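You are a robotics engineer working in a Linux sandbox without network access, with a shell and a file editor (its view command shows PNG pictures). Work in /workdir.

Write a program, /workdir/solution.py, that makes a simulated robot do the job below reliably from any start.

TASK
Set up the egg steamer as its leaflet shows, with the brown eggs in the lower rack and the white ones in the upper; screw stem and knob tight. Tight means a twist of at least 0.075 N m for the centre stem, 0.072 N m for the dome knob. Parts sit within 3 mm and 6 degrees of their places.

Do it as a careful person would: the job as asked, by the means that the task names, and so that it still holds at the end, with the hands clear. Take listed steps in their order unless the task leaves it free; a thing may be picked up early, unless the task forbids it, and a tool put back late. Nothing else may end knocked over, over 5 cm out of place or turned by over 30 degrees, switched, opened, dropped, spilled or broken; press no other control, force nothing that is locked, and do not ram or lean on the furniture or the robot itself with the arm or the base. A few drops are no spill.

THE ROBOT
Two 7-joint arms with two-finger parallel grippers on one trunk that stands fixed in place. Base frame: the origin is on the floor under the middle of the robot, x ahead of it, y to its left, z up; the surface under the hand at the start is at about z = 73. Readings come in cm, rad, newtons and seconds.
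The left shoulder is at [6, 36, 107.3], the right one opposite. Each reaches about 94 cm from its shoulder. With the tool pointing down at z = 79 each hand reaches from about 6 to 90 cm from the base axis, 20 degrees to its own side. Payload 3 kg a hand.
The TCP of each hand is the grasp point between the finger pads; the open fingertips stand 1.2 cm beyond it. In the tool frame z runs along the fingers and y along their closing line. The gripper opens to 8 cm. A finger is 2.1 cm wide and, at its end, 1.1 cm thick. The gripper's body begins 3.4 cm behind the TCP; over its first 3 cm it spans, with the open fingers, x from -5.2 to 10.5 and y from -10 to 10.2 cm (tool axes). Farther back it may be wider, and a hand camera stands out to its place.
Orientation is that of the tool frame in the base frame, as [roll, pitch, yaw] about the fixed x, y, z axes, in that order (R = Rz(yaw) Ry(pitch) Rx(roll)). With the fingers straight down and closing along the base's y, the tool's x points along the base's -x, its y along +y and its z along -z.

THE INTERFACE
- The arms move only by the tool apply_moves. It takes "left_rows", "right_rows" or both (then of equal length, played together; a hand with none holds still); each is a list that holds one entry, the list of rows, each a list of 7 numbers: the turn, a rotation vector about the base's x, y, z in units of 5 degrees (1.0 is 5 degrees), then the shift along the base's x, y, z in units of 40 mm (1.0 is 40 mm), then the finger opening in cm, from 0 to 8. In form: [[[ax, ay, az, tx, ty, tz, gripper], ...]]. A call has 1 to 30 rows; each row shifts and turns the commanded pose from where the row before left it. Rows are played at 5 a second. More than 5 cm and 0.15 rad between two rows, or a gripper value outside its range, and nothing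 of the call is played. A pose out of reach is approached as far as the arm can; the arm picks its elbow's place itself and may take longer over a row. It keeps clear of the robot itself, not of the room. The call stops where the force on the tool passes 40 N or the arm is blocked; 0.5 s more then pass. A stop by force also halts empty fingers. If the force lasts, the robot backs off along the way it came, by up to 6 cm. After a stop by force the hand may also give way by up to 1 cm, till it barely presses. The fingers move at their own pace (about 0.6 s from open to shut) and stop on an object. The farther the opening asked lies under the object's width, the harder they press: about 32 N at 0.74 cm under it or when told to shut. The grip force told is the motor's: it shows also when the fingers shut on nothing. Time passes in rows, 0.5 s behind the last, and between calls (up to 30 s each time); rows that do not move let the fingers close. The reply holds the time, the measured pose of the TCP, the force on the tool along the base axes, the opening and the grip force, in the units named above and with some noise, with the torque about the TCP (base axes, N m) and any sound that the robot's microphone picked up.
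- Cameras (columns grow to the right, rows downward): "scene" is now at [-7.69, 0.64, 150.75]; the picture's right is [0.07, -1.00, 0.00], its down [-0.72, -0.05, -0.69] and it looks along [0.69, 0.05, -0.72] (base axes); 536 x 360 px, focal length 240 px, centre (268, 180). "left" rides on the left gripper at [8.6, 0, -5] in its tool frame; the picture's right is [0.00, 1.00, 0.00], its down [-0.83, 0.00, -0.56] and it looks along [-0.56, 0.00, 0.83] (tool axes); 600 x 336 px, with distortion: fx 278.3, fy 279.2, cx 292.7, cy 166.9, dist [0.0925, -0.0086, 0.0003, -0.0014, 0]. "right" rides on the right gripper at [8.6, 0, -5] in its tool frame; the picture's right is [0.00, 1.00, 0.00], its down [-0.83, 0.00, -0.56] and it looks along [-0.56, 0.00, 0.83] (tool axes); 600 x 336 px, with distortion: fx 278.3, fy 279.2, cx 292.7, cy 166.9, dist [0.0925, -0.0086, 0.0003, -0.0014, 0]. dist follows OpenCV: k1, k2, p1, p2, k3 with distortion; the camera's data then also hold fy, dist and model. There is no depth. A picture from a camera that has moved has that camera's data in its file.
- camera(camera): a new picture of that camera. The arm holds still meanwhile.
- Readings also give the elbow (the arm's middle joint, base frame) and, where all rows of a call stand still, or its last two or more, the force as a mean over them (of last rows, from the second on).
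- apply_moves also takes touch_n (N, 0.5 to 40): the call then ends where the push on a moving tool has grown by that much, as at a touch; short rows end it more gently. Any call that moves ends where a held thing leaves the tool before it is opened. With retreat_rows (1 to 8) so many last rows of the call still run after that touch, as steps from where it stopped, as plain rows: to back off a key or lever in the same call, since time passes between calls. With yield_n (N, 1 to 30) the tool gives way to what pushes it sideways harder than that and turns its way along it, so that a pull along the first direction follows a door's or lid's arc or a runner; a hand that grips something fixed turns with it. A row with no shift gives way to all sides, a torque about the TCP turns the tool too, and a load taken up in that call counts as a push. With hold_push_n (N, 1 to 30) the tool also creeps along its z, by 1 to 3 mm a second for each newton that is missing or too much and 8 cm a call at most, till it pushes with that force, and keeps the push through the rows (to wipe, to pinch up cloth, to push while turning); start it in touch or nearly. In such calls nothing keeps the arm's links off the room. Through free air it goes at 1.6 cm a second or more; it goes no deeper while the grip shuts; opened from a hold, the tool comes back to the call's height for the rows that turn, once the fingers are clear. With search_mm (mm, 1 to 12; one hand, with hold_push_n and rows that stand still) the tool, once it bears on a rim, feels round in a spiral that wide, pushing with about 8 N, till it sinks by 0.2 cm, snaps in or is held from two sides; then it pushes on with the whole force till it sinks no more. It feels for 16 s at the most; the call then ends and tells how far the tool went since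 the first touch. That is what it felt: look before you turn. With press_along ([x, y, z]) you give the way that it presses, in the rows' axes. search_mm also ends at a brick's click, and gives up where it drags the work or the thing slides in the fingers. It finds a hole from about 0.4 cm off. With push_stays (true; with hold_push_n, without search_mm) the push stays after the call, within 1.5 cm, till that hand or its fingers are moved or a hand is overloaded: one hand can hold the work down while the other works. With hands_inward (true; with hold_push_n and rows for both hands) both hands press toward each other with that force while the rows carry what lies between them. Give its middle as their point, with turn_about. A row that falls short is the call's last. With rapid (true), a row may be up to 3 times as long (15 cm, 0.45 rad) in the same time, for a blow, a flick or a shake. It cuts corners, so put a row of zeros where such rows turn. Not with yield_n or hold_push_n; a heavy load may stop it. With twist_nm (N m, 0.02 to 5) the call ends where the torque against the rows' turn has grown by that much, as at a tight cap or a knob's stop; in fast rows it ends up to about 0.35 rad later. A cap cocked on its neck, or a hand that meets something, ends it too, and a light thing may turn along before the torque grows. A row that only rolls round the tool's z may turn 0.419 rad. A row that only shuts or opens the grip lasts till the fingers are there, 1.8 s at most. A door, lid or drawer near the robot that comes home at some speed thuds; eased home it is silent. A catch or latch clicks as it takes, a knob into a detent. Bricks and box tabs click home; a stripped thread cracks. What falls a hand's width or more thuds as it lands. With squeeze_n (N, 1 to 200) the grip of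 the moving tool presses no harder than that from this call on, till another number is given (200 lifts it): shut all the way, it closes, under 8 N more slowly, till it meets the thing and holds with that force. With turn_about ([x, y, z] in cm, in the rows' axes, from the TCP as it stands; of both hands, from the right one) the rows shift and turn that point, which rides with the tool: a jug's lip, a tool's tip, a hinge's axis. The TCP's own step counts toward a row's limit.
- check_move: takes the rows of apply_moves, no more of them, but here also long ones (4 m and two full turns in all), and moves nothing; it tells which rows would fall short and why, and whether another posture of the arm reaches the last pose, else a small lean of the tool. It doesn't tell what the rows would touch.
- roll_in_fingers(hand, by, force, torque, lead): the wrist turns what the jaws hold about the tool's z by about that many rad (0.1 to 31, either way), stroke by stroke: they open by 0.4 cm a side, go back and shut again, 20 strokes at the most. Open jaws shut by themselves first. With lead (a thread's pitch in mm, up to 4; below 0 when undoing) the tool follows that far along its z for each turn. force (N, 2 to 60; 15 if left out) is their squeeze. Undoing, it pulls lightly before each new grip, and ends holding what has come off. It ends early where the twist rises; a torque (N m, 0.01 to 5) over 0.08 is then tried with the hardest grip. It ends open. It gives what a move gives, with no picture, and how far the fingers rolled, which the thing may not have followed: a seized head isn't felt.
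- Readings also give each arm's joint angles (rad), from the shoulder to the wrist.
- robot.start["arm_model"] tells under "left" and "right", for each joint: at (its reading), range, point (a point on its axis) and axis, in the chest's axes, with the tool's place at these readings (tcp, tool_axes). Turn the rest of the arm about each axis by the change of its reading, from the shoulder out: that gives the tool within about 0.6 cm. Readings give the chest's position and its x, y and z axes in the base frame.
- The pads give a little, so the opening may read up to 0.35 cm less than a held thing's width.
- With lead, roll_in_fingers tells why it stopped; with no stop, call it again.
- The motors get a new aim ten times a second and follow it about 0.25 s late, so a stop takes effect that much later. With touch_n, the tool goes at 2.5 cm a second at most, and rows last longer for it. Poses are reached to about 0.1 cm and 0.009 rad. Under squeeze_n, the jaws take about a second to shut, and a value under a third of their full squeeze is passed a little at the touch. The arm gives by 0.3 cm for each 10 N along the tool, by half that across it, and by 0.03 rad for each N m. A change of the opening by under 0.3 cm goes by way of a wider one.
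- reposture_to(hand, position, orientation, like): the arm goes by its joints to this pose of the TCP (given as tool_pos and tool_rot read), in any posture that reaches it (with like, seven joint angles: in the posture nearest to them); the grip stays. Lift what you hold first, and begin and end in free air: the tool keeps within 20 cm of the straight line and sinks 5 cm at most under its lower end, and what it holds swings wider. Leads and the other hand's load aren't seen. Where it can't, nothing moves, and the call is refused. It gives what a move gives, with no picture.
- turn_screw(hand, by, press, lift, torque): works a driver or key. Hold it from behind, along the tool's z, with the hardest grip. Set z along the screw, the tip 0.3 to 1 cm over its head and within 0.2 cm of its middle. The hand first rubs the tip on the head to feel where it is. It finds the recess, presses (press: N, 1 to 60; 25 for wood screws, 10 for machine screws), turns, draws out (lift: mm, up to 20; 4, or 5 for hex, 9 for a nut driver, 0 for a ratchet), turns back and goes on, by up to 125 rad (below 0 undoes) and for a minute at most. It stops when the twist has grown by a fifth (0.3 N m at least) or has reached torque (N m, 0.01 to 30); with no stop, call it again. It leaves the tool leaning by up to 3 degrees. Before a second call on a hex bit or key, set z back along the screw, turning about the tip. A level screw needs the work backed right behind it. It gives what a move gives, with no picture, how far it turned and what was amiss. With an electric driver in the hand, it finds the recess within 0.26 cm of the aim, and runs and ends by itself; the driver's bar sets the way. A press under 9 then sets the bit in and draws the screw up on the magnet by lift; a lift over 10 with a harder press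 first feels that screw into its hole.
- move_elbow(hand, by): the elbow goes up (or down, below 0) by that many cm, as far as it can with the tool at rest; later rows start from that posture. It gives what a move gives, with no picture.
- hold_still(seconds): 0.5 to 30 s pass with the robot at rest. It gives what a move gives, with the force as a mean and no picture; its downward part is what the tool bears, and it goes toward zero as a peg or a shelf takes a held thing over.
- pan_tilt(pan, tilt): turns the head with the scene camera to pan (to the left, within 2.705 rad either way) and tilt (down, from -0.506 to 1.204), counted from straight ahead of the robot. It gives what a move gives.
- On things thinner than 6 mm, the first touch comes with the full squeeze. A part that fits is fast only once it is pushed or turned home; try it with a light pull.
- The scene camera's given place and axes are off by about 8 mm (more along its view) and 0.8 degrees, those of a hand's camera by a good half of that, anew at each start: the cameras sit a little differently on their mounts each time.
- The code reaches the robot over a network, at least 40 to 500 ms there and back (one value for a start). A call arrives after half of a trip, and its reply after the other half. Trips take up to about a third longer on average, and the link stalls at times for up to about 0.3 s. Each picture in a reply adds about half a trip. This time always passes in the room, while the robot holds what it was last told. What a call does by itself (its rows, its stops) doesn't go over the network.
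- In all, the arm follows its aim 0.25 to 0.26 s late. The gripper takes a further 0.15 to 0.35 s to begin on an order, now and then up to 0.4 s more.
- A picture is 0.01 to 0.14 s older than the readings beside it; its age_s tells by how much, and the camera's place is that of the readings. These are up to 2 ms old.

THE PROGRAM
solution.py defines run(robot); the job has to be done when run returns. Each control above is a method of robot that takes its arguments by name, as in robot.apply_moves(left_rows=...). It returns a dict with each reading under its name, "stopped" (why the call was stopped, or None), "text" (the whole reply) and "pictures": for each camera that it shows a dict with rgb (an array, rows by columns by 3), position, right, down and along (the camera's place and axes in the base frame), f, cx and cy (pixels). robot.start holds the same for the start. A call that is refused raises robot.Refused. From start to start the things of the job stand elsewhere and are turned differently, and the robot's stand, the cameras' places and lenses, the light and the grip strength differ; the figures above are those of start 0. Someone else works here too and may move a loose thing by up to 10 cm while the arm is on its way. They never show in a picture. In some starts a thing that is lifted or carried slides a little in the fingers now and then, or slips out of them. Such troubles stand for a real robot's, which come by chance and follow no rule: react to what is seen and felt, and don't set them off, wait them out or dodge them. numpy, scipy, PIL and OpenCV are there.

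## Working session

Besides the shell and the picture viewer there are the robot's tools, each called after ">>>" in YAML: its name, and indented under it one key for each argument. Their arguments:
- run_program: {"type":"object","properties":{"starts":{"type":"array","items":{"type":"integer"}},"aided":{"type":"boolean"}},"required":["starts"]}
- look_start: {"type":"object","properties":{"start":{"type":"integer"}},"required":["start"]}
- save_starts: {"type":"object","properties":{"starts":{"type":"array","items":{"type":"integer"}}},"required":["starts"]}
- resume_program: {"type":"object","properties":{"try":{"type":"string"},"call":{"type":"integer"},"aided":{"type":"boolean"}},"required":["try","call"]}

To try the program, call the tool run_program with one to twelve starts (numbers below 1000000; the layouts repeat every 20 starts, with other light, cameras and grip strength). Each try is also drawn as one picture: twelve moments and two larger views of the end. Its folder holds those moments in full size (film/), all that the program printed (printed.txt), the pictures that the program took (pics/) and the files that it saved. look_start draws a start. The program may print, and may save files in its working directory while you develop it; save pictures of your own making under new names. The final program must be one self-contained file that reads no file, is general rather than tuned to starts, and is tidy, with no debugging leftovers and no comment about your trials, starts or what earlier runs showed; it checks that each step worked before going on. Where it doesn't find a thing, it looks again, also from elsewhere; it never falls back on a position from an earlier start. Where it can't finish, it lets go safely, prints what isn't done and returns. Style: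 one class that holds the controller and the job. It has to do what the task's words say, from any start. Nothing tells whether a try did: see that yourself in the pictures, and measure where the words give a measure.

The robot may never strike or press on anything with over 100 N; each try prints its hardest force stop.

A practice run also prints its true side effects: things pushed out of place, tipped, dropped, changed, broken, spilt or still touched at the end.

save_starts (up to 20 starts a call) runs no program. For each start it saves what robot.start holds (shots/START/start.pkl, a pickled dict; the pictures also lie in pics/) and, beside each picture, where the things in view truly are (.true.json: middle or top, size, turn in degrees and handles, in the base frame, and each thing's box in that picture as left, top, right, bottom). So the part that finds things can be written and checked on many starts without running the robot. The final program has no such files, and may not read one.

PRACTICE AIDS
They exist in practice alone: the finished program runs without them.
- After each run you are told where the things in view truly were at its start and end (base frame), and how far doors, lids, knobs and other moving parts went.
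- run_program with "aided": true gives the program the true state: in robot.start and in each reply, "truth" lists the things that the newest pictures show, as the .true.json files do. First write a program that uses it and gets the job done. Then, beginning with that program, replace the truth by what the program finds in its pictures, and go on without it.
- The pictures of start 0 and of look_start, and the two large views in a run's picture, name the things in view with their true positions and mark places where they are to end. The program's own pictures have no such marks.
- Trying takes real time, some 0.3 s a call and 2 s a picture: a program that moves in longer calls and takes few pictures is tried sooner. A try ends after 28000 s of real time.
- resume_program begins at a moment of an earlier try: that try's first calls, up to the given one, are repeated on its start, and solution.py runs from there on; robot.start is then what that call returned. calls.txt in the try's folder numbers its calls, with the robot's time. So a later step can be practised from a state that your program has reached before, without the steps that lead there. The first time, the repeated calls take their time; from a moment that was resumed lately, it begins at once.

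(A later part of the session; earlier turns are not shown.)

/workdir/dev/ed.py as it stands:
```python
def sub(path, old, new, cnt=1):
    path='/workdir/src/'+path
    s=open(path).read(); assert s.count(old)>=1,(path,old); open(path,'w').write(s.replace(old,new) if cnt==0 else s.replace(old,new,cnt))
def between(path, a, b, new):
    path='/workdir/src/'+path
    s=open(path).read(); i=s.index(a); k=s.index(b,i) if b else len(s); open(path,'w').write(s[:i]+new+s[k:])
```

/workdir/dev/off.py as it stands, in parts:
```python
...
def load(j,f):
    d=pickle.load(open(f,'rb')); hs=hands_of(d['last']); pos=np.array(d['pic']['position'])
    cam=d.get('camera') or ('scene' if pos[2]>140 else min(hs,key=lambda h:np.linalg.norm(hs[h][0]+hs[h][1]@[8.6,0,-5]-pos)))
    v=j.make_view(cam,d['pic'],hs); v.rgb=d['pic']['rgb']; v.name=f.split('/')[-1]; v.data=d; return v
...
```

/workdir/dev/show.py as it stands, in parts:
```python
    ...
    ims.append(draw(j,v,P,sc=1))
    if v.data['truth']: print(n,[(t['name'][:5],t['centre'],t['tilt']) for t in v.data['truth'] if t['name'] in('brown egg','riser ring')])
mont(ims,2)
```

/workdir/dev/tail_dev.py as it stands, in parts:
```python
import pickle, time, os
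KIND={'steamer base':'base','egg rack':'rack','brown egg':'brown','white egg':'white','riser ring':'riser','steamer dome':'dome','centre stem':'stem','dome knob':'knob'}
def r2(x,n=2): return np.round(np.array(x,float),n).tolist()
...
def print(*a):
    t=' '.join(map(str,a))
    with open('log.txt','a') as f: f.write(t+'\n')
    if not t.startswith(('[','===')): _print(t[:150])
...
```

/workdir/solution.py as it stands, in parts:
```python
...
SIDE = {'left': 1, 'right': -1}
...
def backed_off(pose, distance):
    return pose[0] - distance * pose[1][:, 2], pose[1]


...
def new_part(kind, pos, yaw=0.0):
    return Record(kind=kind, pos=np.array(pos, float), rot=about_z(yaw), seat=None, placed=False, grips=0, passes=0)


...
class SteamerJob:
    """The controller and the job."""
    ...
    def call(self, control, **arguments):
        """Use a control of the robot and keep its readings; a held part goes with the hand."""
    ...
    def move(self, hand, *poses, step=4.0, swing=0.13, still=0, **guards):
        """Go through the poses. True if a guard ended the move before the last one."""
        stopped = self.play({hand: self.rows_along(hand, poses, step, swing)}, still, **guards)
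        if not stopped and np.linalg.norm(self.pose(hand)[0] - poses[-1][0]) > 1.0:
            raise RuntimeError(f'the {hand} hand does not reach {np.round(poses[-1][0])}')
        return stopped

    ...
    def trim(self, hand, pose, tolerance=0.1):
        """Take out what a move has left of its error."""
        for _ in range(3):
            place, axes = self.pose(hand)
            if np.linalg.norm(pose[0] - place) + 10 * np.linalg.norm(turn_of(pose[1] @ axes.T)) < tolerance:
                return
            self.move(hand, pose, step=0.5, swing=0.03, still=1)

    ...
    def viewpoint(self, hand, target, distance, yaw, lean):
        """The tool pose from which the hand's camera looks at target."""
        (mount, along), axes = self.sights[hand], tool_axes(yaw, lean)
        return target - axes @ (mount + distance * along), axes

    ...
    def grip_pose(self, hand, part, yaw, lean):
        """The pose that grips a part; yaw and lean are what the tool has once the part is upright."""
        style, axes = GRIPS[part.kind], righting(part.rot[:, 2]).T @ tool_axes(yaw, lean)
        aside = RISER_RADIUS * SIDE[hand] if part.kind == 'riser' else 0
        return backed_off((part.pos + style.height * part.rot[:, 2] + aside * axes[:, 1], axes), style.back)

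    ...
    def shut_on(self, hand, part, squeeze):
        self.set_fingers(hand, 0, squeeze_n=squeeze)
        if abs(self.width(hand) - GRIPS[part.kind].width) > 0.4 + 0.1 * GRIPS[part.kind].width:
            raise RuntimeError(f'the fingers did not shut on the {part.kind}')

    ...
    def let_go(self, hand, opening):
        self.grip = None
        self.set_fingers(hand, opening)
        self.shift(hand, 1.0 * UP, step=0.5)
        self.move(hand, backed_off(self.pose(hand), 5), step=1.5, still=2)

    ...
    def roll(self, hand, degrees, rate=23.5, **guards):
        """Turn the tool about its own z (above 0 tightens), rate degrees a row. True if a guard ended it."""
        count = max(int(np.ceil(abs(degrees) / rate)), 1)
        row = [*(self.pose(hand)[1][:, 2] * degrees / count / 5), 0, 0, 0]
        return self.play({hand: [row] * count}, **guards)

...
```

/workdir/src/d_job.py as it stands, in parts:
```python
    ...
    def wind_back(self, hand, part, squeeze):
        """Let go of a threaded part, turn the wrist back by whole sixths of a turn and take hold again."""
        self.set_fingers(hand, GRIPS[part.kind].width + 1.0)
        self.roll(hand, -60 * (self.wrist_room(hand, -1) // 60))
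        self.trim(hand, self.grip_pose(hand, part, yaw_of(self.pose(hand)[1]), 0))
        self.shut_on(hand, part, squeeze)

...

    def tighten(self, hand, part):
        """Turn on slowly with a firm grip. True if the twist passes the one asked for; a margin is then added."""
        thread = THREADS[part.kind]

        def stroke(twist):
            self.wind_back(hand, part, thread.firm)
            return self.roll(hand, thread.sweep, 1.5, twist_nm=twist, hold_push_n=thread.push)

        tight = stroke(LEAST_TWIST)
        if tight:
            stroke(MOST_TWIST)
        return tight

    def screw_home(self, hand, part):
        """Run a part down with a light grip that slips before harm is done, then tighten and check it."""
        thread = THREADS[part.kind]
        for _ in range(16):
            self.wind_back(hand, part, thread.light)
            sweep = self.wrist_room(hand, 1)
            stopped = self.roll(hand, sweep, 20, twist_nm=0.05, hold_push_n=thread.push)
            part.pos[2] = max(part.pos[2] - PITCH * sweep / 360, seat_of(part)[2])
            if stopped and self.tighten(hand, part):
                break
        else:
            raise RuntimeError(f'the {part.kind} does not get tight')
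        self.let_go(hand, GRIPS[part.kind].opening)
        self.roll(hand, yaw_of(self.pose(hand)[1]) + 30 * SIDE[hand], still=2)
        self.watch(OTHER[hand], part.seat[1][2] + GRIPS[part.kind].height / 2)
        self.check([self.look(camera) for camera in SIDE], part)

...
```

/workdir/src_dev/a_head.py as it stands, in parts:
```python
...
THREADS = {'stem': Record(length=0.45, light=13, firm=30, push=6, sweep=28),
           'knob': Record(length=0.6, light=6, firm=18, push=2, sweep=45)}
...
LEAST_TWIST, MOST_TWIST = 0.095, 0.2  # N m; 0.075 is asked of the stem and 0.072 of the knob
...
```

View /workdir/runs/048_start60/film.png

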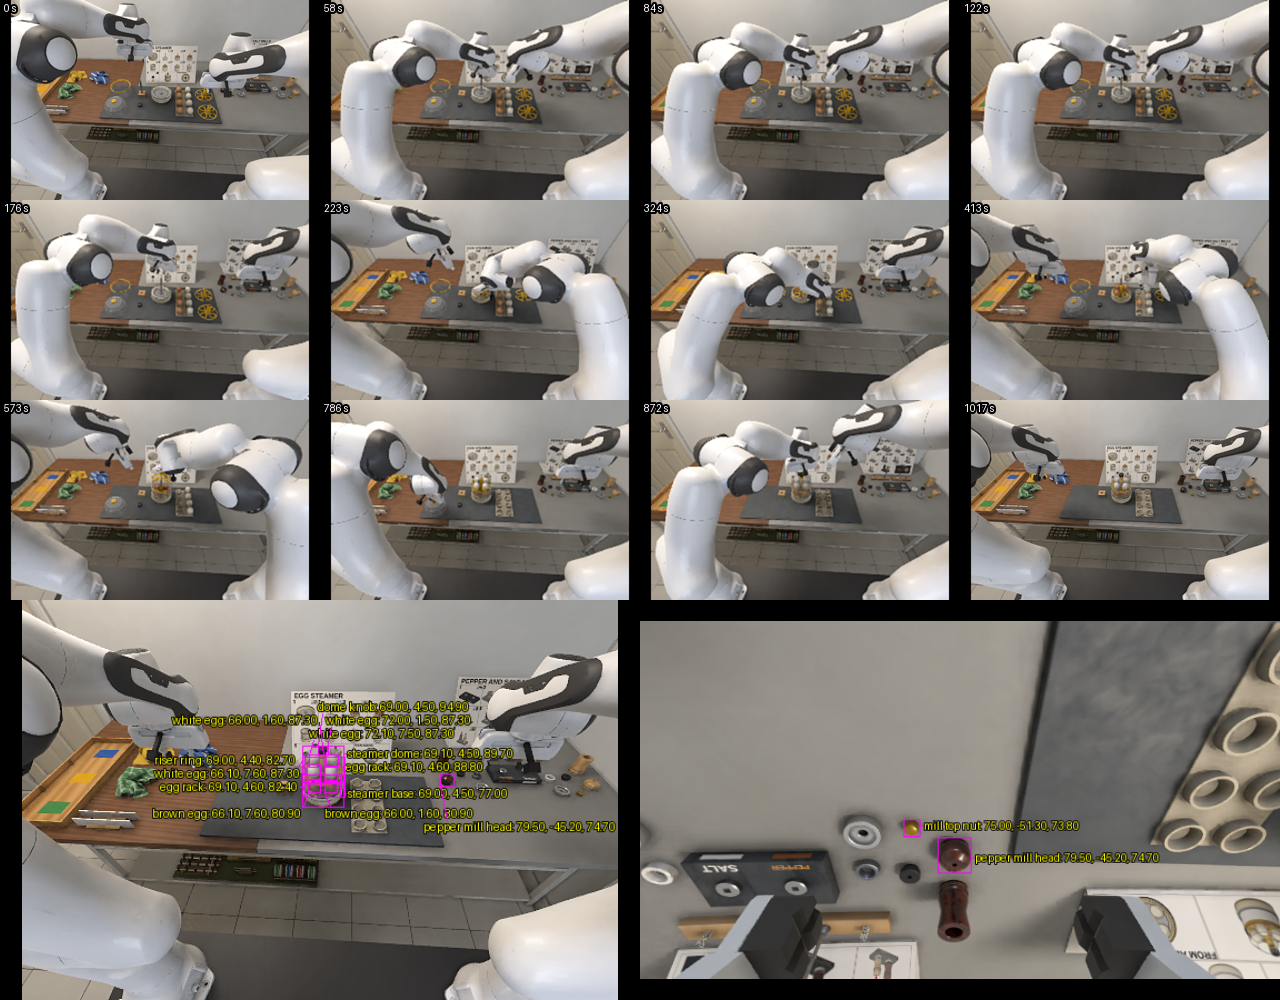

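```bash
cd /workdir; ls runs/048_start60; head -c 1500 runs/048_start60/calls.txt; echo; tail -25 runs/048_start60/calls.txt | cut -c1-260; grep -c . runs/048_start60/calls.txt
```

```text
calls.txt
film
film.png
pics
printed.txt
solution.py
1 1.6 s apply_moves
2 1.6 s camera
3 1.8 s camera
4 3.6 s apply_moves
5 3.6 s camera
6 3.8 s camera
7 5.5 s apply_moves
8 5.6 s camera
9 5.7 s camera
10 7.8 s apply_moves
11 7.8 s camera
12 7.9 s camera
13 11.0 s apply_moves
14 11.0 s camera
15 11.1 s camera
16 13.2 s apply_moves
17 13.3 s camera
18 13.4 s camera
19 40.1 s apply_moves
20 40.2 s camera
21 43.2 s apply_moves
22 44.4 s apply_moves
23 45.4 s apply_moves
24 46.3 s apply_moves
25 48.1 s apply_moves
26 50.0 s apply_moves
27 52.4 s apply_moves
28 54.4 s apply_moves
29 54.4 s camera
30 54.5 s camera
31 56.6 s apply_moves
32 56.6 s camera
33 56.7 s camera
34 58.4 s apply_moves
35 59.4 s apply_moves
36 60.4 s apply_moves
37 63.2 s apply_moves
38 65.8 s apply_moves
39 67.1 s apply_moves
40 69.6 s apply_moves
41 70.4 s apply_moves
42 71.6 s apply_moves
43 75.0 s apply_moves
44 76.2 s apply_moves
45 78.8 s apply_moves
46 79.0 s camera
47 79.1 s camera
48 80.5 s apply_moves
49 83.2 s apply_moves
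50 84.2 s apply_moves
51 85.2 s apply_moves
52 86.1 s apply_moves
53 87.7 s apply_moves
54 91.2 s apply_moves
55 92.7 s apply_moves
56 95.5 s apply_moves
57 96.5 s apply_moves
58 97.4 s apply_moves
59 98.4 s apply_moves
60 100.2 s apply_moves
61 103.6 s apply_moves
62 105.2 s apply_moves
63 107.9 s apply_moves
64 108.9 s apply_moves
65 109.8 s apply_moves
66 110.8 s apply_moves
67 112.5 s apply_moves
68 116.0 s apply_moves
69 117.6 s apply_moves
70 120.4 s apply_moves
71 121.3 s apply_moves
72 122.3 s apply_moves
73 123.3 s apply_mo
527 974.4 s apply_moves
528 976.7 s apply_moves
529 978.2 s apply_moves
530 979.9 s apply_moves
531 980.9 s apply_moves
532 981.8 s apply_moves
533 982.8 s apply_moves
534 984.2 s apply_moves
535 988.6 s apply_moves
536 989.8 s apply_moves
537 991.0 s apply_moves
538 991.9 s apply_moves
539 992.9 s apply_moves
540 993.8 s apply_moves
541 995.4 s apply_moves
542 1003.3 s apply_moves
543 1004.5 s apply_moves
544 1005.4 s apply_moves
545 1007.2 s apply_moves
546 1008.7 s apply_moves
547 1009.7 s apply_moves
548 1009.7 s camera
549 1009.8 s camera
550 1014.7 s apply_moves
551 1017.1 s apply_moves
551
```

>>> run_program:
  starts: [64,65,66,67,68,75]

```text
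start 64: the program ran to its end; ended at 906 s after 497 calls; force stops 0; side effects: none; picture: runs/049_start64/film.png
truly, at the start (base frame, cm): steamer base middle [69.0, 4.5, 77.0], turned -90.0 degrees; egg rack middle [72.4, -28.3, 77.4], turned -90.0 degrees; brown egg middle [53.5, -8.9, 77.4], turned -90.0 degrees; brown egg middle [60.5, -8.9, 77.4], turned -90.0 degrees; brown egg middle [67.5, -8.9, 77.4], turned -90.0 degrees; brown egg middle [74.5, -8.9, 77.4], turned -90.0 degrees; egg rack middle [55.6, -28.3, 77.4], turned -90.0 degrees; white egg middle [53.5, -15.7, 77.4], turned -90.0 degrees; white egg middle [60.5, -15.7, 77.4], turned -90.0 degrees; white egg middle [67.5, -15.7, 77.4], turned -90.0 degrees; white egg middle [74.5, -15.7, 77.4], turned -90.0 degrees; riser ring middle [72.6, 36.0, 77.7], turned -90.0 degrees; steamer dome middle [55.4, 36.0, 78.3], turned -90.0 degrees; centre stem middle [70.0, 19.5, 82.5], turned -90.0 degrees; dome knob middle [59.0, 19.5, 75.2], turned -90.0 degrees; stem holder middle [70.0, 19.5, 75.6], turned -90.0 degrees
truly, at the end (base frame, cm): steamer base middle [69.0, 4.5, 77.0], turned -90.0 degrees; egg rack middle [69.0, 4.5, 88.8], turned -90.0 degrees; brown egg middle [72.0, 7.4, 80.9], turned -155.0 degrees; brown egg middle [66.0, 7.5, 80.9], turned -94.0 degrees; brown egg middle [71.9, 1.4, 80.9], turned -54.0 degrees; brown egg middle [65.9, 1.5, 80.9], turned -125.0 degrees; egg rack middle [69.0, 4.4, 82.4], turned -91.0 degrees; white egg middle [72.0, 7.5, 87.3], turned -158.0 degrees; white egg middle [66.0, 7.4, 87.3], turned -86.0 degrees; white egg middle [72.0, 1.5, 87.3], turned -14.0 degrees; white egg middle [66.0, 1.5, 87.3], turned -87.0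 degrees; riser ring middle [69.0, 4.4, 82.7], turned -61.0 degrees; steamer dome middle [69.1, 4.4, 89.7], turned -90.0 degrees; dome knob middle [69.0, 4.5, 94.9], turned 157.0 degrees; mill top nut middle [75.0, -51.3, 73.8], turned -90.0 degrees; pepper mill head middle [79.5, -45.2, 74.7], turned -90.0 degrees
The steamer is set up.

start 65: the program ran to its end; ended at 941 s after 482 calls; force stops 0; side effects: none; picture: runs/049_start65/film.png
truly, at the start (base frame, cm): steamer base middle [69.0, 4.5, 77.0], turned -90.0 degrees; egg rack middle [72.4, -28.3, 77.4], turned -90.0 degrees; brown egg middle [53.5, -8.9, 77.4], turned -90.0 degrees; brown egg middle [60.5, -8.9, 77.4], turned -90.0 degrees; brown egg middle [67.5, -8.9, 77.4], turned -90.0 degrees; brown egg middle [74.5, -8.9, 77.4], turned -90.0 degrees; egg rack middle [55.6, -28.3, 77.4], turned -90.0 degrees; white egg middle [53.5, -15.7, 77.4], turned -90.0 degrees; white egg middle [60.5, -15.7, 77.4], turned -90.0 degrees; white egg middle [67.5, -15.7, 77.4], turned -90.0 degrees; white egg middle [74.5, -15.7, 77.4], turned -90.0 degrees; riser ring middle [72.6, 36.0, 77.7], turned -90.0 degrees; steamer dome middle [55.4, 36.0, 78.3], turned -90.0 degrees; centre stem middle [70.0, 19.5, 82.5], turned -90.0 degrees; dome knob middle [59.0, 19.5, 75.2], turned -90.0 degrees; stem holder middle [70.0, 19.5, 75.6], turned -90.0 degrees
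truly, at the end (base frame, cm): steamer base middle [69.1, 4.5, 77.0], turned -90.0 degrees; egg rack middle [69.1, 4.5, 88.8], turned -90.0 degrees; brown egg middle [72.2, 7.4, 80.9], turned -155.0 degrees; brown egg middle [66.2, 7.5, 80.9], turned -89.0 degrees; brown egg middle [72.0, 1.4, 80.9], turned -54.0 degrees; brown egg middle [66.0, 1.5, 80.9], turned -117.0 degrees; egg rack middle [69.1, 4.4, 82.4], turned -91.0 degrees; white egg middle [72.1, 7.5, 87.3], turned -154.0 degrees; white egg middle [66.1, 7.5, 87.3], turned -94.0 degrees; white egg middle [72.1, 1.5, 87.3], turned -18.0 degrees; white egg middle [66.1, 1.5, 87.3], turned -87.0 degrees; riser ring middle [69.1, 4.5, 82.7], turned -60.0 degrees; steamer dome middle [69.1, 4.5, 89.7], turned -90.0 degrees; dome knob middle [69.1, 4.5, 94.9], turned 163.0 degrees; mill top nut middle [75.0, -51.3, 73.8], turned -90.0 degrees; pepper mill head middle [79.5, -45.2, 74.7], turned -90.0 degrees
The steamer is set up.

start 66: the program ran to its end; ended at 1005 s after 509 calls; force stops 0; side effects: none; picture: runs/049_start66/film.png
truly, at the start (base frame, cm): steamer base middle [69.0, 4.5, 77.0], turned -90.0 degrees; egg rack middle [72.4, -28.3, 77.4], turned -90.0 degrees; brown egg middle [53.5, -8.9, 77.4], turned -90.0 degrees; brown egg middle [60.5, -8.9, 77.4], turned -90.0 degrees; brown egg middle [67.5, -8.9, 77.4], turned -90.0 degrees; brown egg middle [74.5, -8.9, 77.4], turned -90.0 degrees; egg rack middle [55.6, -28.3, 77.4], turned -90.0 degrees; white egg middle [53.5, -15.7, 77.4], turned -90.0 degrees; white egg middle [60.5, -15.7, 77.4], turned -90.0 degrees; white egg middle [67.5, -15.7, 77.4], turned -90.0 degrees; white egg middle [74.5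, -15.7, 77.4], turned -90.0 degrees; riser ring middle [72.6, 36.0, 77.7], turned -90.0 degrees; steamer dome middle [55.4, 36.0, 78.3], turned -90.0 degrees; centre stem middle [70.0, 19.5, 82.5], turned -90.0 degrees; dome knob middle [59.0, 19.5, 75.2], turned -90.0 degrees; stem holder middle [70.0, 19.5, 75.6], turned -90.0 degrees
truly, at the end (base frame, cm): steamer base middle [69.1, 4.5, 77.0], turned -90.0 degrees; egg rack middle [69.1, 4.6, 88.8], turned -91.0 degrees; brown egg middle [72.1, 7.5, 80.9], turned -154.0 degrees; brown egg middle [66.1, 7.6, 80.9], turned -93.0 degrees; brown egg middle [72.0, 1.5, 80.9], turned -57.0 degrees; brown egg middle [66.0, 1.6, 80.9], turned -125.0 degrees; egg rack middle [69.0, 4.6, 82.4], turned -91.0 degrees; white egg middle [72.2, 7.5, 87.3], turned -155.0 degrees; white egg middle [66.2, 7.6, 87.3], turned -95.0 degrees; white egg middle [72.0, 1.5, 87.3], turned -16.0 degrees; white egg middle [66.1, 1.6, 87.3], turned -95.0 degrees; riser ring middle [69.1, 4.5, 82.7], turned -59.0 degrees; steamer dome middle [69.2, 4.5, 89.7], turned -90.0 degrees; dome knob middle [69.1, 4.5, 94.9], turned 160.0 degrees; mill top nut middle [75.0, -51.3, 73.8], turned -90.0 degrees; pepper mill head middle [79.5, -45.2, 74.7], turned -90.0 degrees
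Setback at "put the white eggs in": the white does not sit well
The steamer is set up.

start 67: the program ran to its end; ended at 999 s after 511 calls; force stops 0; side effects: none; picture: runs/049_start67/film.png
truly, at the start (base frame, cm): steamer base middle [69.0, 4.5, 77.0], turned -90.0 degrees; egg rack middle [72.4, -28.3, 77.4], turned -90.0 degrees; brown egg middle [53.5, -8.9, 77.4], turned -90.0 degrees; brown egg middle [60.5, -8.9, 77.4], turned -90.0 degrees; brown egg middle [67.5, -8.9, 77.4], turned -90.0 degrees; brown egg middle [74.5, -8.9, 77.4], turned -90.0 degrees; egg rack middle [55.6, -28.3, 77.4], turned -90.0 degrees; white egg middle [53.5, -15.7, 77.4], turned -90.0 degrees; white egg middle [60.5, -15.7, 77.4], turned -90.0 degrees; white egg middle [67.5, -15.7, 77.4], turned -90.0 degrees; white egg middle [74.5, -15.7, 77.4], turned -90.0 degrees; riser ring middle [72.6, 36.0, 77.7], turned -90.0 degrees; steamer dome middle [55.4, 36.0, 78.3], turned -90.0 degrees; centre stem middle [70.0, 19.5, 82.5], turned -90.0 degrees; dome knob middle [59.0, 19.5, 75.2], turned -90.0 degrees; stem holder middle [70.0, 19.5, 75.6], turned -90.0 degrees
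truly, at the end (base frame, cm): steamer base middle [69.0, 4.5, 77.0], turned -90.0 degrees; egg rack middle [69.1, 4.5, 88.8], turned -90.0 degrees; brown egg middle [72.1, 7.4, 80.9], turned -160.0 degrees; brown egg middle [66.1, 7.5, 80.9], turned -92.0 degrees; brown egg middle [72.0, 1.4, 80.9], turned -55.0 degrees; brown egg middle [66.0, 1.5, 80.9], turned -117.0 degrees; egg rack middle [69.0, 4.5, 82.4], turned -91.0 degrees; white egg middle [72.0, 7.6, 87.3], turned -159.0 degrees; white egg middle [66.0, 7.5, 87.3], turned -88.0 degrees; white egg middle [72.1, 1.6, 87.3], turned -20.0 degrees; white egg middle [66.1, 1.5, 87.3], turned -92.0 degrees; riser ring middle [69.1, 4.5, 82.7], turned -61.0 degrees; steamer dome middle [69.1, 4.4, 89.7], turned -90.0 degrees; dome knob middle [69.1, 4.5, 94.9], turned 169.0 degrees; mill top nut middle [75.0, -51.3, 73.8], turned -90.0 degrees; pepper mill head middle [79.5, -45.2, 74.7], turned -90.0 degrees
Setback at "screw the knob tight": the fingers did not shut on the knob
The steamer is set up.

start 68: the program ran to its end; ended at 981 s after 540 calls; force stops 0; side effects: none; picture: runs/049_start68/film.png
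truly, at the start (base frame, cm): steamer base middle [69.0, 4.5, 77.0], turned -90.0 degrees; egg rack middle [72.4, -28.3, 77.4], turned -90.0 degrees; brown egg middle [53.5, -8.9, 77.4], turned -90.0 degrees; brown egg middle [60.5, -8.9, 77.4], turned -90.0 degrees; brown egg middle [67.5, -8.9, 77.4], turned -90.0 degrees; brown egg middle [74.5, -8.9, 77.4], turned -90.0 degrees; egg rack middle [55.6, -28.3, 77.4], turned -90.0 degrees; white egg middle [53.5, -15.7, 77.4], turned -90.0 degrees; white egg middle [60.5, -15.7, 77.4], turned -90.0 degrees; white egg middle [67.5, -15.7, 77.4], turned -90.0 degrees; white egg middle [74.5, -15.7, 77.4], turned -90.0 degrees; riser ring middle [72.6, 36.0, 77.7], turned -90.0 degrees; steamer dome middle [55.4, 36.0, 78.3], turned -90.0 degrees; centre stem middle [70.0, 19.5, 82.5], turned -90.0 degrees; dome knob middle [59.0, 19.5, 75.2], turned -90.0 degrees; stem holder middle [70.0, 19.5, 75.6], turned -90.0 degrees
truly, at the end (base frame, cm): steamer base middle [69.0, 4.5, 77.0], turned -90.0 degrees; egg rack middle [69.0, 4.5, 88.8], turned -90.0 degrees; brown egg middle [72.1, 7.3, 80.9], turned -155.0 degrees; brown egg middle [66.1, 7.5, 80.9], turned -91.0 degrees; brown egg middle [71.9, 1.3, 80.9], turned -54.0 degrees; brown egg middle [65.9, 1.5, 80.9], turned -125.0 degrees; egg rack middle [69.0, 4.4, 82.4], turned -92.0 degrees; white egg middle [72.0, 7.5, 87.3], turned -154.0 degrees; white egg middle [66.1, 7.5, 87.3], turned -83.0 degrees; white egg middle [72.0, 1.5, 87.3], turned -15.0 degrees; white egg middle [66.1, 1.5, 87.3], turned -96.0 degrees; riser ring middle [69.1, 4.5, 82.7], turned -64.0 degrees; steamer dome middle [69.1, 4.4, 89.7], turned -90.0 degrees; dome knob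 middle [69.0, 4.5, 94.9], turned 151.0 degrees; mill top nut middle [75.0, -51.3, 73.8], turned -90.0 degrees; pepper mill head middle [79.5, -45.2, 74.7], turned -90.0 degrees
The steamer is set up.

start 75: the program ran to its end; ended at 992 s after 529 calls; force stops 0; side effects: none; picture: runs/049_start75/film.png
truly, at the start (base frame, cm): steamer base middle [69.1, 3.4, 77.0], turned -90.0 degrees; egg rack middle [72.6, -29.4, 77.4], turned -90.0 degrees; brown egg middle [53.6, -10.1, 77.4], turned -90.0 degrees; brown egg middle [60.6, -10.0, 77.4], turned -90.0 degrees; brown egg middle [67.6, -10.0, 77.4], turned -90.0 degrees; brown egg middle [74.6, -10.0, 77.4], turned -90.0 degrees; egg rack middle [55.8, -29.5, 77.4], turned -90.0 degrees; white egg middle [53.6, -16.9, 77.4], turned -90.0 degrees; white egg middle [60.6, -16.8, 77.4], turned -90.0 degrees; white egg middle [67.6, -16.8, 77.4], turned -90.0 degrees; white egg middle [74.6, -16.8, 77.4], turned -90.0 degrees; riser ring middle [72.6, 34.9, 77.7], turned -90.0 degrees; steamer dome middle [55.4, 34.8, 78.3], turned -90.0 degrees; centre stem middle [70.0, 18.4, 82.5], turned -90.0 degrees; dome knob middle [59.0, 18.4, 75.2], turned -90.0 degrees; pulp egg holder middle [64.1, -13.4, 75.1], turned -90.0 degrees
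truly, at the end (base frame, cm): steamer base middle [69.0, 3.4, 77.0], turned -90.0 degrees; egg rack middle [69.0, 3.4, 88.8], turned -90.0 degrees; brown egg middle [71.9, 6.5, 80.9], turned -158.0 degrees; brown egg middle [65.9, 6.3, 80.9], turned -91.0 degrees; brown egg middle [72.1, 0.5, 80.9], turned -55.0 degrees; brown egg middle [66.1, 0.3, 80.9], turned -115.0 degrees; egg rack middle [69.0, 3.4, 82.4], turned -89.0 degrees; white egg middle [71.9, 6.4, 87.3], turned -159.0 degrees; white egg middle [66.0, 6.3, 87.3], turned -88.0 degrees; white egg middle [72.0, 0.4, 87.3], turned -20.0 degrees; white egg middle [66.0, 0.4, 87.3], turned -89.0 degrees; riser ring middle [69.0, 3.4, 82.7], turned -62.0 degrees; steamer dome middle [69.0, 3.4, 89.7], turned -95.0 degrees; dome knob middle [69.0, 3.4, 94.9], turned 156.0 degrees; mill top nut middle [75.0, -51.3, 73.8], turned -90.0 degrees; pepper mill head middle [79.5, -45.2, 74.7], turned -90.0 degrees
Setback at "put the dome on": the dome is not where it was
The steamer is set up.
```

```bash
cd /workdir && cat dev/f9.py; echo -----; cat dev/f10.py; cp solution.py final_048.py
```

```text
# knob on, then probe how tight it is
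def run(robot):
    j=begin(robot)
    def T():
        j.look('right'); return {t['name'][-4:]:t['yaw']+90 for t in j.truth if t['name'] in('dome knob','steamer base','steamer dome','centre stem')}
    j.attempt('knob',j.fit_knob); j.mark('knob')
    knob=j.all_of('knob')[0]; hand='left'
    print('before',T())
    j.openings[hand]=5
    pose=j.grip_pose(hand,knob,0,0)
    j.travel(hand,backed_off(pose,6)); j.move(hand,pose,step=0.5,still=1); j.trim(hand,pose)
    print('zero',j.twist(hand))
    j.shut_on(hand,knob,20)
    for sense,step,n in((1,1.5,3),(-1,1.5,8),(1,3,6),(-1,1.5,4)):
        for k in range(n):
            M=[]
            for i in range(4):
                j.roll(hand,sense*step,1.5); M.append(j.readings['left_moment'][2])
            print('P',sense,'yaw %.0f'%yaw_of(j.pose(hand)[1]),M,'%.3f'%np.mean(M),T())
        print('relax',[j.call('hold_still',seconds=0.5)['left_moment'][2] for _ in range(6)])
    j.let_go(hand,5)
-----
# stem in, then probe how tight it is
def run(robot):
    j=begin(robot)
    def T():
        j.look('right'); return {t['name'][-4:]:t['yaw']+90 for t in j.truth if t['name'] in('steamer base','centre stem')}
    j.survey(); j.attempt('stem',j.fit_stem); j.mark('stem')
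    stem=j.all_of('stem')[0]; hand='left'
    print('before',T())
    j.openings[hand]=3.5
    pose=j.grip_pose(hand,stem,-30,0)
    j.travel(hand,backed_off(pose,6)); j.move(hand,pose,step=0.5,still=1); j.trim(hand,pose)
    print('zero',j.twist(hand))
    j.shut_on(hand,stem,200)
    for sense,step,n in((1,1,3),(-1,1.5,9),(1,1.5,11)):
        for k in range(n):
            M=[]
            for i in range(4):
                j.roll(hand,sense*step,1.5); M.append(j.readings['left_moment'][2])
            print('P',sense,'yaw %.0f'%yaw_of(j.pose(hand)[1]),M,'%.3f'%np.mean(M),j.width(hand),T())
    j.let_go(hand,3.5)
```

```bash
cd /workdir
cat > dev/p1.py <<'E'


# resumed at the end of a finished try: read stem/knob turn, then feel the twist at which the knob turns on
def run(robot):
    j=SteamerJob.__new__(SteamerJob)
    j.robot=robot; j.readings=dict(robot.start); j.openings={h:8.0 for h in SIDE}; j.parts=[]; j.grip=None; j.floor=74.2
    j.sights={h:np.array([[8.6,0,-5],[-0.56,0,0.83]]) for h in SIDE}
    def T():
        r=j.call('camera',camera='right'); return {t['name'][-4:]:t for t in r['truth'] if t['name'] in('dome knob','steamer base','centre stem')}
    Y=lambda t:{k:v['yaw']+90 for k,v in t.items()}
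    j.move('right',j.viewpoint('right',np.array([69,4,91.]),34,65,25),still=1)
    t=T(); print('turn at the end',Y(t),'stem',t['stem']['centre'] if 'stem' in t else None)
    c=np.array(t['knob']['centre']); knob=new_part('knob',[c[0],c[1],t['knob']['foot_top_z'][0]]); hand='left'
    j.openings[hand]=5
    pose=j.grip_pose(hand,knob,0,0)
    j.move(hand,backed_off(pose,7)); j.move(hand,pose,step=0.5,still=1); j.trim(hand,pose)
    mz=lambda n:np.mean([j.call('hold_still',seconds=0.5)['left_moment'][2] for _ in range(n)])
    zero=mz(10)
    j.shut_on(hand,knob,25)
    out=[]
    for k in range(5):
        M=[]
        for i in range(4):
            j.roll(hand,0.75,1.5); M.append(j.readings['left_moment'][2])
        out.append('%.3f@%d'%(abs(np.mean(M)-zero),Y(T())['knob']))
    print('twist@knob turn',out)
    j.let_go(hand,5)
E
cat src/[a-y]_*.py dev/p1.py > solution.py; for r in runs/048_* runs/049_*; do echo $r $(tail -1 $r/calls.txt); done
```

```text
runs/048_start58 498 916.0 s apply_moves
runs/048_start59 513 919.7 s apply_moves
runs/048_start60 551 1017.1 s apply_moves
runs/048_start61 502 955.3 s apply_moves
runs/048_start62 495 888.0 s apply_moves
runs/048_start63 538 1005.3 s apply_moves
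runs/049_start64 497 906.4 s apply_moves
runs/049_start65 482 940.7 s apply_moves
runs/049_start66 509 1005.3 s apply_moves
runs/049_start67 511 999.1 s apply_moves
runs/049_start68 540 980.9 s apply_moves
runs/049_start75 529 992.1 s apply_moves
```

>>> resume_program:
  try: "049_start67"
  call: 511
  aided: true

```text
start 67: the program ran to its end; ended at 1069 s after 46 calls; force stops 0; side effects: none; picture: runs/050_start67/film.png
truly, at the start (base frame, cm): steamer base middle [69.0, 4.5, 77.0], turned -90.0 degrees; egg rack middle [72.4, -28.3, 77.4], turned -90.0 degrees; brown egg middle [53.5, -8.9, 77.4], turned -90.0 degrees; brown egg middle [60.5, -8.9, 77.4], turned -90.0 degrees; brown egg middle [67.5, -8.9, 77.4], turned -90.0 degrees; brown egg middle [74.5, -8.9, 77.4], turned -90.0 degrees; egg rack middle [55.6, -28.3, 77.4], turned -90.0 degrees; white egg middle [53.5, -15.7, 77.4], turned -90.0 degrees; white egg middle [60.5, -15.7, 77.4], turned -90.0 degrees; white egg middle [67.5, -15.7, 77.4], turned -90.0 degrees; white egg middle [74.5, -15.7, 77.4], turned -90.0 degrees; riser ring middle [72.6, 36.0, 77.7], turned -90.0 degrees; steamer dome middle [55.4, 36.0, 78.3], turned -90.0 degrees; centre stem middle [70.0, 19.5, 82.5], turned -90.0 degrees; dome knob middle [59.0, 19.5, 75.2], turned -90.0 degrees; stem holder middle [70.0, 19.5, 75.6], turned -90.0 degrees
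truly, at the end (base frame, cm): steamer base middle [68.9, 4.5, 77.0], turned -91.0 degrees; egg rack middle [68.9, 4.5, 88.8], turned -92.0 degrees; brown egg middle [72.1, 7.4, 80.9], turned -160.0 degrees; brown egg middle [66.0, 7.8, 80.9], turned -87.0 degrees; brown egg middle [71.9, 1.3, 80.9], turned -57.0 degrees; brown egg middle [65.9, 1.7, 80.9], turned -122.0 degrees; egg rack middle [69.0, 4.5, 82.4], turned -92.0 degrees; white egg middle [53.4, -16.0, 77.4], turned -91.0 degrees; white egg middle [66.1, 7.4, 87.3], turned -91.0 degrees; white egg middle [67.5, -15.7, 77.4], turned -90.0 degrees; white egg middle [74.5, -15.7, 77.4], turned -90.0 degrees; riser ring middle [72.5, 36.2, 77.7], turned -93.0 degrees; steamer dome middle [55.5, 36.8, 78.3], turned -89.0 degrees; centre stem middle [68.9, 4.5, 86.9], turned -142.0 degrees; dome knob middle [58.8, 19.6, 75.2], turned -103.0 degrees; stem holder middle [70.0, 19.5, 75.6], turned -90.0 degrees
turn at the end {'base': -1.0, 'stem': -52.0, 'knob': 0.0} stem [68.9, 4.5, 86.9]
twist@knob turn ['0.431@-2', '0.478@-5', '0.669@-7', '0.436@-10', '0.141@-13']
```

```bash
cd /workdir && cp final_048.py solution.py; grep -h '^   !' runs/04[67]_*/log.txt | sed 's/^   ! [0-9]* //' | sed 's/[0-9.]\+/N/g' | sort | uniq -c | sort -rn | head -30; grep -h -B1 -A1 ' least \| most ' runs/047_start5[24]/log.txt | cut -c1-330; awk '$1>425' runs/049_start67/calls.txt | awk '{printf "%s:%s%s ", $1,$2,($4=="camera"?"c":"")}'
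```

```text
      1 apply_moves ['stopped in row N (left hand): the held thing left the tool; the commanded pose is now the measured one']
[87 v19 t168] stroke 239.972 True  p [68.94, 4.57, 92.06] yaw -31 F [0.7, -0.2, -0.1] Mz 0.02 w 1.29 10.5
[93 v19 t176] least 0.0 True  p [68.98, 4.52, 92.07] yaw 26 F [-0.1, -0.2, -0.1] Mz -0.03 w 1.26 27.1
[97 v19 t186] most 0.0 0  p [69.03, 4.52, 92.03] yaw -1 F [0.5, 0.9, 7.5] Mz 0.09 w 1.28 27.8
[104 v21 t194] inspect stem True [0.05, 0.0, -0.12] tilt 0.1 yaw -0 sh 0.83/210 err[0.1, 0.0, -0.1] T(tilt 0 yaw 0 foot 78.8) | base [68.99, 4.52, 74.24] err[-0.0, 0.0, 0.1] T(tilt 0 yaw 0 foot 74.2)
--
[509 v87 t1044] stroke 240.488 True  p [68.98, 4.54, 95.56] yaw -103 F [-0.4, -0.5, -0.4] Mz 0.04 w 3.13 6.4
[515 v87 t1055] least 0.0 True  p [68.97, 4.53, 95.55] yaw 10 F [0.6, 0.7, 0.0] Mz -0.09 w 3.03 18.1
[519 v87 t1068] most 0.0 0  p [68.97, 4.51, 95.59] yaw 42 F [0.8, -0.9, 0.3] Mz -0.02 w 3.04 17.7
[526 v89 t1076] inspect knob True [0.09, -0.02, -0.22] tilt 0.0 yaw -0 sh 1.00/99 err[0.0, 0.0, -0.1] T(tilt 0 yaw 244 foot 93.9) | base [68.93, 4.55, 74.34] err[-0.1, 0.1, 0.2] T(tilt 0 yaw 0 foot 74.2)
--
[86 v19 t163] stroke 240.488 True  p [69.02, 4.5, 92.08] yaw -30 F [-1.9, -0.2, 0.2] Mz 0.04 w 1.29 12.6
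[93 v19 t174] least 0.0 True  p [68.99, 4.51, 92.1] yaw 23 F [0.7, 1.5, 1.1] Mz -0.01 w 1.27 24.8
[97 v19 t184] most 0.0 0  p [69.03, 4.49, 92.04] yaw -5 F [-0.5, 1.1, 5.4] Mz 0.04 w 1.27 28.8
[104 v21 t192] inspect stem True [0.01, 0.02, -0.1] tilt 0.1 yaw -0 sh 0.82/210 err[-0.0, 0.0, -0.1] T(tilt 0 yaw 0 foot 78.8) | base [68.98, 4.5, 74.24] err[-0.0, 0.0, 0.1] T(tilt 0 yaw 0 foot 74.2)
--
[495 v82 t1013] stroke 241.29 True  p [68.96, 4.51, 95.56] yaw -95 F [1.7, -0.7, 0.1] Mz 0.06 w 3.08 4.5
[502 v82 t1027] least 0.0 True  p [68.92, 4.54, 95.6] yaw 7 F [-1.2, -0.6, 1.7] Mz -0.01 w 3.03 15.1
[509 v82 t1042] most 0.0 0  p [68.93, 4.46, 95.58] yaw 37 F [0.4, -0.6, -0.2] Mz -0.07 w 3.1 15.2
[516 v84 t1052] inspect knob True [0.04, -0.03, -0.23] tilt 0.0 yaw -0 sh 0.94/93 err[0.0, -0.0, -0.1] T(tilt 0 yaw 244 foot 93.9) | base [68.96, 4.52, 74.34] err[-0.0, 0.0, 0.2] T(tilt 0 yaw 0 foot 74.2)
426:842.6 427:844.0 428:846.0 429:846.2c 430:846.5c 431:849.4 432:852.2 433:853.4 434:854.5 435:855.5 436:857.2 437:860.8 438:862.1 439:865.1 440:866.2 441:867.4 442:869.1 443:872.7 444:874.0 445:876.9 446:878.1 447:879.2 448:881.1 449:884.8 450:886.0 451:888.9 452:890.0 453:891.1 454:893.0 455:896.8 456:898.3 457:901.2 458:902.3 459:903.5 460:904.6 461:906.7 462:910.4 463:912.2 464:915.1 465:916.2 466:917.3 467:918.4 468:920.3 469:924.0 470:925.3 471:928.2 472:929.3 473:930.5 474:932.6 475:936.3 476:937.6 477:940.6 478:941.7 479:942.8 480:943.9 481:945.8 482:949.5 483:950.7 484:953.6 485:954.7 486:955.8 487:957.7 488:960.1 489:961.4 490:963.4 491:964.5 492:965.6 493:966.7 494:968.3 495:969.5 496:970.8 497:972.1 498:973.2 499:974.4 500:975.5 501:976.8 502:982.8 503:984.1 504:985.2 505:987.2 506:989.1 507:990.2 508:990.4c 509:990.7c 510:996.6 511:999.1 
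```

```bash
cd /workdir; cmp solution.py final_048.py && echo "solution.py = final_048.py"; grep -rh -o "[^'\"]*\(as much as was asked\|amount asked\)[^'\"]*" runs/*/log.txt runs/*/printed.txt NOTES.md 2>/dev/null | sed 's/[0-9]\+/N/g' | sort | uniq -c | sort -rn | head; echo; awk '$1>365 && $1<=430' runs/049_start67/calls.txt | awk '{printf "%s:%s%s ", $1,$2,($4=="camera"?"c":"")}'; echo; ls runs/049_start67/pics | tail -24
```

```text
solution.py = final_048.py
     13 stopped in row N (left hand): the torque grew by the amount asked; the commanded pose is now the measured one
      1 stopped in row N (left hand): the force on the tool changed by as much as was asked; the commanded pose now lies on the row
      1 stopped in row N (left hand): the force on the tool changed by as much as was asked (hand on the other arm); the commanded pose now lies on the row
      1  r t N.N p [N.N, N.N, N.N] dr [N. N. N.] F [N.N, N.N, N.N] M [N.N, N.N, N.N] w N.N N.N q [ N.N  N.N -N.N  N.N  N.N  N.N -N.N] stopped in row N (right hand): the force on the tool changed by as much as was asked; the commanded pose now l 
      1  r t N.N p [N.N, N.N, N.N] dr [N. N. N.] F [N.N, N.N, N.N] M [N.N, N.N, N.N] w N.N N.N q [ N.N  N.   N.N  N.N  N.N  N.  -N.N] stopped in row N (right hand): the force on the tool changed by as much as was asked; the commanded pose now  
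      1  r t N.N p [N.N, N.N, N.N] dr [N. N. N.] F [N.N, N.N, N.N] M [N.N, N.N, N.N] w N.N N.N q [ N.N  N.   N.   N.N  N.N  N.  -N.N] stopped in row N (right hand): the force on the tool changed by as much as was asked; the commanded pose now  
      1  r t N.N p [N.N, N.N, N.N] dr [N. N. N.] F [N.N, N.N, N.N] M [N.N, N.N, -N.N] w N.N N.N q [ N.N  N.N -N.N  N.N  N.N  N.N -N.N] stopped in row N (right hand): the force on the tool changed by as much as was asked; the commanded pose now  
      1  r t N.N p [N.N, N.N, N.N] dr [N. N. N.] F [N.N, -N.N, N.N] M [N.N, -N.N, N.N] w N.N N.N q [ N.N  N.N  N.   N.N  N.N  N.N -N.N] stopped in row N (right hand): the force on the tool changed by as much as was asked; the commanded pose now  
      1  r t N.N p [N.N, N.N, N.N] dr [N. N. N.] F [-N.N, N.N, N.N] M [N.N, -N.N, N.N] w N.N N.N q [ N.N  N.N -N.N  N.N  N.N  N.N -N. ] stopped in row N (right hand): the force on the tool changed by as much as was asked; the commanded pose now l 
      1  r t N.N p [N.N, N.N, N.N] dr [N. N. N.] F [-N.N, -N.N, -N.N] M [N.N, N.N, -N.N] w N.N N.N q [ N.N  N.N -N.N  N.N  N.N  N.N -N.N] stopped in row N (right hand): the force on the tool changed by as much as was asked; the commanded pose now  

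366:732.0 367:733.8 368:735.1 369:740.0 370:742.9 371:743.1c 372:743.4c 373:747.3 374:747.5c 375:747.9c 376:751.5 377:752.8 378:753.9 379:757.4 380:759.0 381:761.7 382:762.6 383:763.7 384:764.9 385:766.8 386:767.0c 387:767.4c 388:773.7 389:773.9c 390:777.3 391:778.5 392:779.5 393:781.7 394:782.8 395:783.9 396:785.9 397:788.4 398:790.7 399:790.9c 400:794.0 401:794.3c 402:797.1 403:797.3c 404:803.7 405:804.0c 406:807.4 407:808.5 408:809.6 409:810.8 410:812.3 411:813.6 412:818.8 413:819.9 414:822.8 415:823.1c 416:823.4c 417:826.1 418:827.2 419:828.3 420:830.9 421:833.6 422:834.9 423:837.6 424:838.5 425:839.9 426:842.6 427:844.0 428:846.0 429:846.2c 430:846.5c 
434_right.json
434_right.png
436_left.json
436_left.png
446_left.json
446_left.png
448_left.json
448_left.png
450_left.json
450_left.png
452_left.json
452_left.png
463_left.json
463_left.png
464_right.json
464_right.png
477_left.json
477_left.png
478_right.json
478_right.png
559_left.json
559_left.png
560_right.json
560_right.png
```

```bash
cd /workdir && python - <<'E'
from PIL import Image
import json
fs=['436_left','446_left','450_left','452_left']
im=Image.new('RGB',(1200,672))
for k,f in enumerate(fs):
    im.paste(Image.open(f'runs/049_start67/pics/{f}.png'),(600*(k%2),336*(k//2)))
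    print(f,json.load(open(f'runs/049_start67/pics/{f}.json'))['position'])
im.save('dev/v.png')
E
```

```text
436_left [51.54, 23.82, 87.03]
446_left [54.76, 35.44, 96.33]
450_left [48.26, 6.97, 96.29]
452_left [47.59, 14.65, 86.89]
```

View /workdir/dev/v.png

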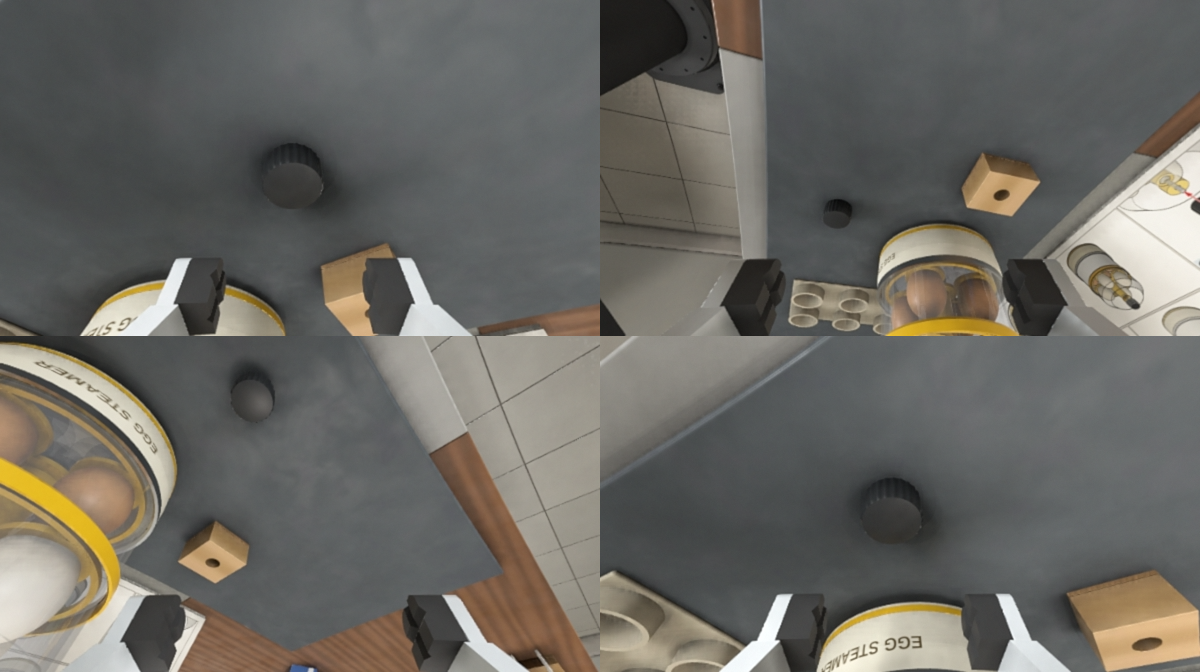

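```bash
cd /workdir && python - <<'E'
exec(open('dev/ed.py').read())
between('d_job.py', "    def tighten(self, hand, part):", "    def screw_home", '''    def tighten(self, hand, part):
        """Turn on slowly with a firm grip and add a margin. True if the part then bears more twist than is asked."""
        thread = THREADS[part.kind]

        def reaches(twist):
            self.wind_back(hand, part, thread.firm)
            self.roll(hand, thread.sweep, 1.5, twist_nm=twist, hold_push_n=thread.push)
            return 'torque grew' in self.readings['text']

        if not reaches(LEAST_TWIST):
            return False
        reaches(MOST_TWIST)
        return reaches(LEAST_TWIST)

''')
for f in ('a_head.py','d_job.py'):
    sub(f,"'brown'","'brown egg'",0); sub(f,"'white'","'white egg'",0)
E
awk 'length>120{print FILENAME":"FNR": "$0}' src/*; grep -n "egg'" src/*
```

```text
src/a_head.py:78: TILTS = {'stem': (1, 3), 'rack': (2, 3), 'brown egg': (8, 4.5), 'white egg': (8, 4.5), 'riser': (3, 2), 'dome': (0.5, 3),
src/a_head.py:48:EGG_TONES = {'brown egg': BROWN, 'white egg': WHITE}
src/a_head.py:50:COLOURS = {'brown egg': (3.0, (-0.05, 0.27, 0.15), (0.35, 0.8, 1.3)),
src/a_head.py:51:           'white egg': (3.0, (-0.12, -0.17, 0.42), (0.15, 0.22, 1.5)),
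src/a_head.py:55:         'brown egg': (4, 2.1, 0.4), 'white egg': (4, 2.1, 0.4), 'stem': (1, 2.5, 0.3), 'knob': (1, 1.6, 0.0)}
src/a_head.py:56:STANDS = {'brown egg': 'cup', 'white egg': 'cup', 'stem': 'holder'}
src/a_head.py:64:                              'brown egg': (2.95, 20, 0.6, 5.0, 4.2, 10, 2.5),
src/a_head.py:65:                              'white egg': (2.95, 20, 0.6, 5.0, 4.2, 10, 2.5),
src/a_head.py:76:EGG_SINK = 1.1  # how far an egg's tip hangs under its rack
src/a_head.py:78:TILTS = {'stem': (1, 3), 'rack': (2, 3), 'brown egg': (8, 4.5), 'white egg': (8, 4.5), 'riser': (3, 2), 'dome': (0.5, 3),
src/d_job.py:634:                ('put the brown eggs in', lambda: self.fill_rack('brown egg')),
src/d_job.py:637:                ('put the white eggs in', lambda: self.fill_rack('white egg')),
```

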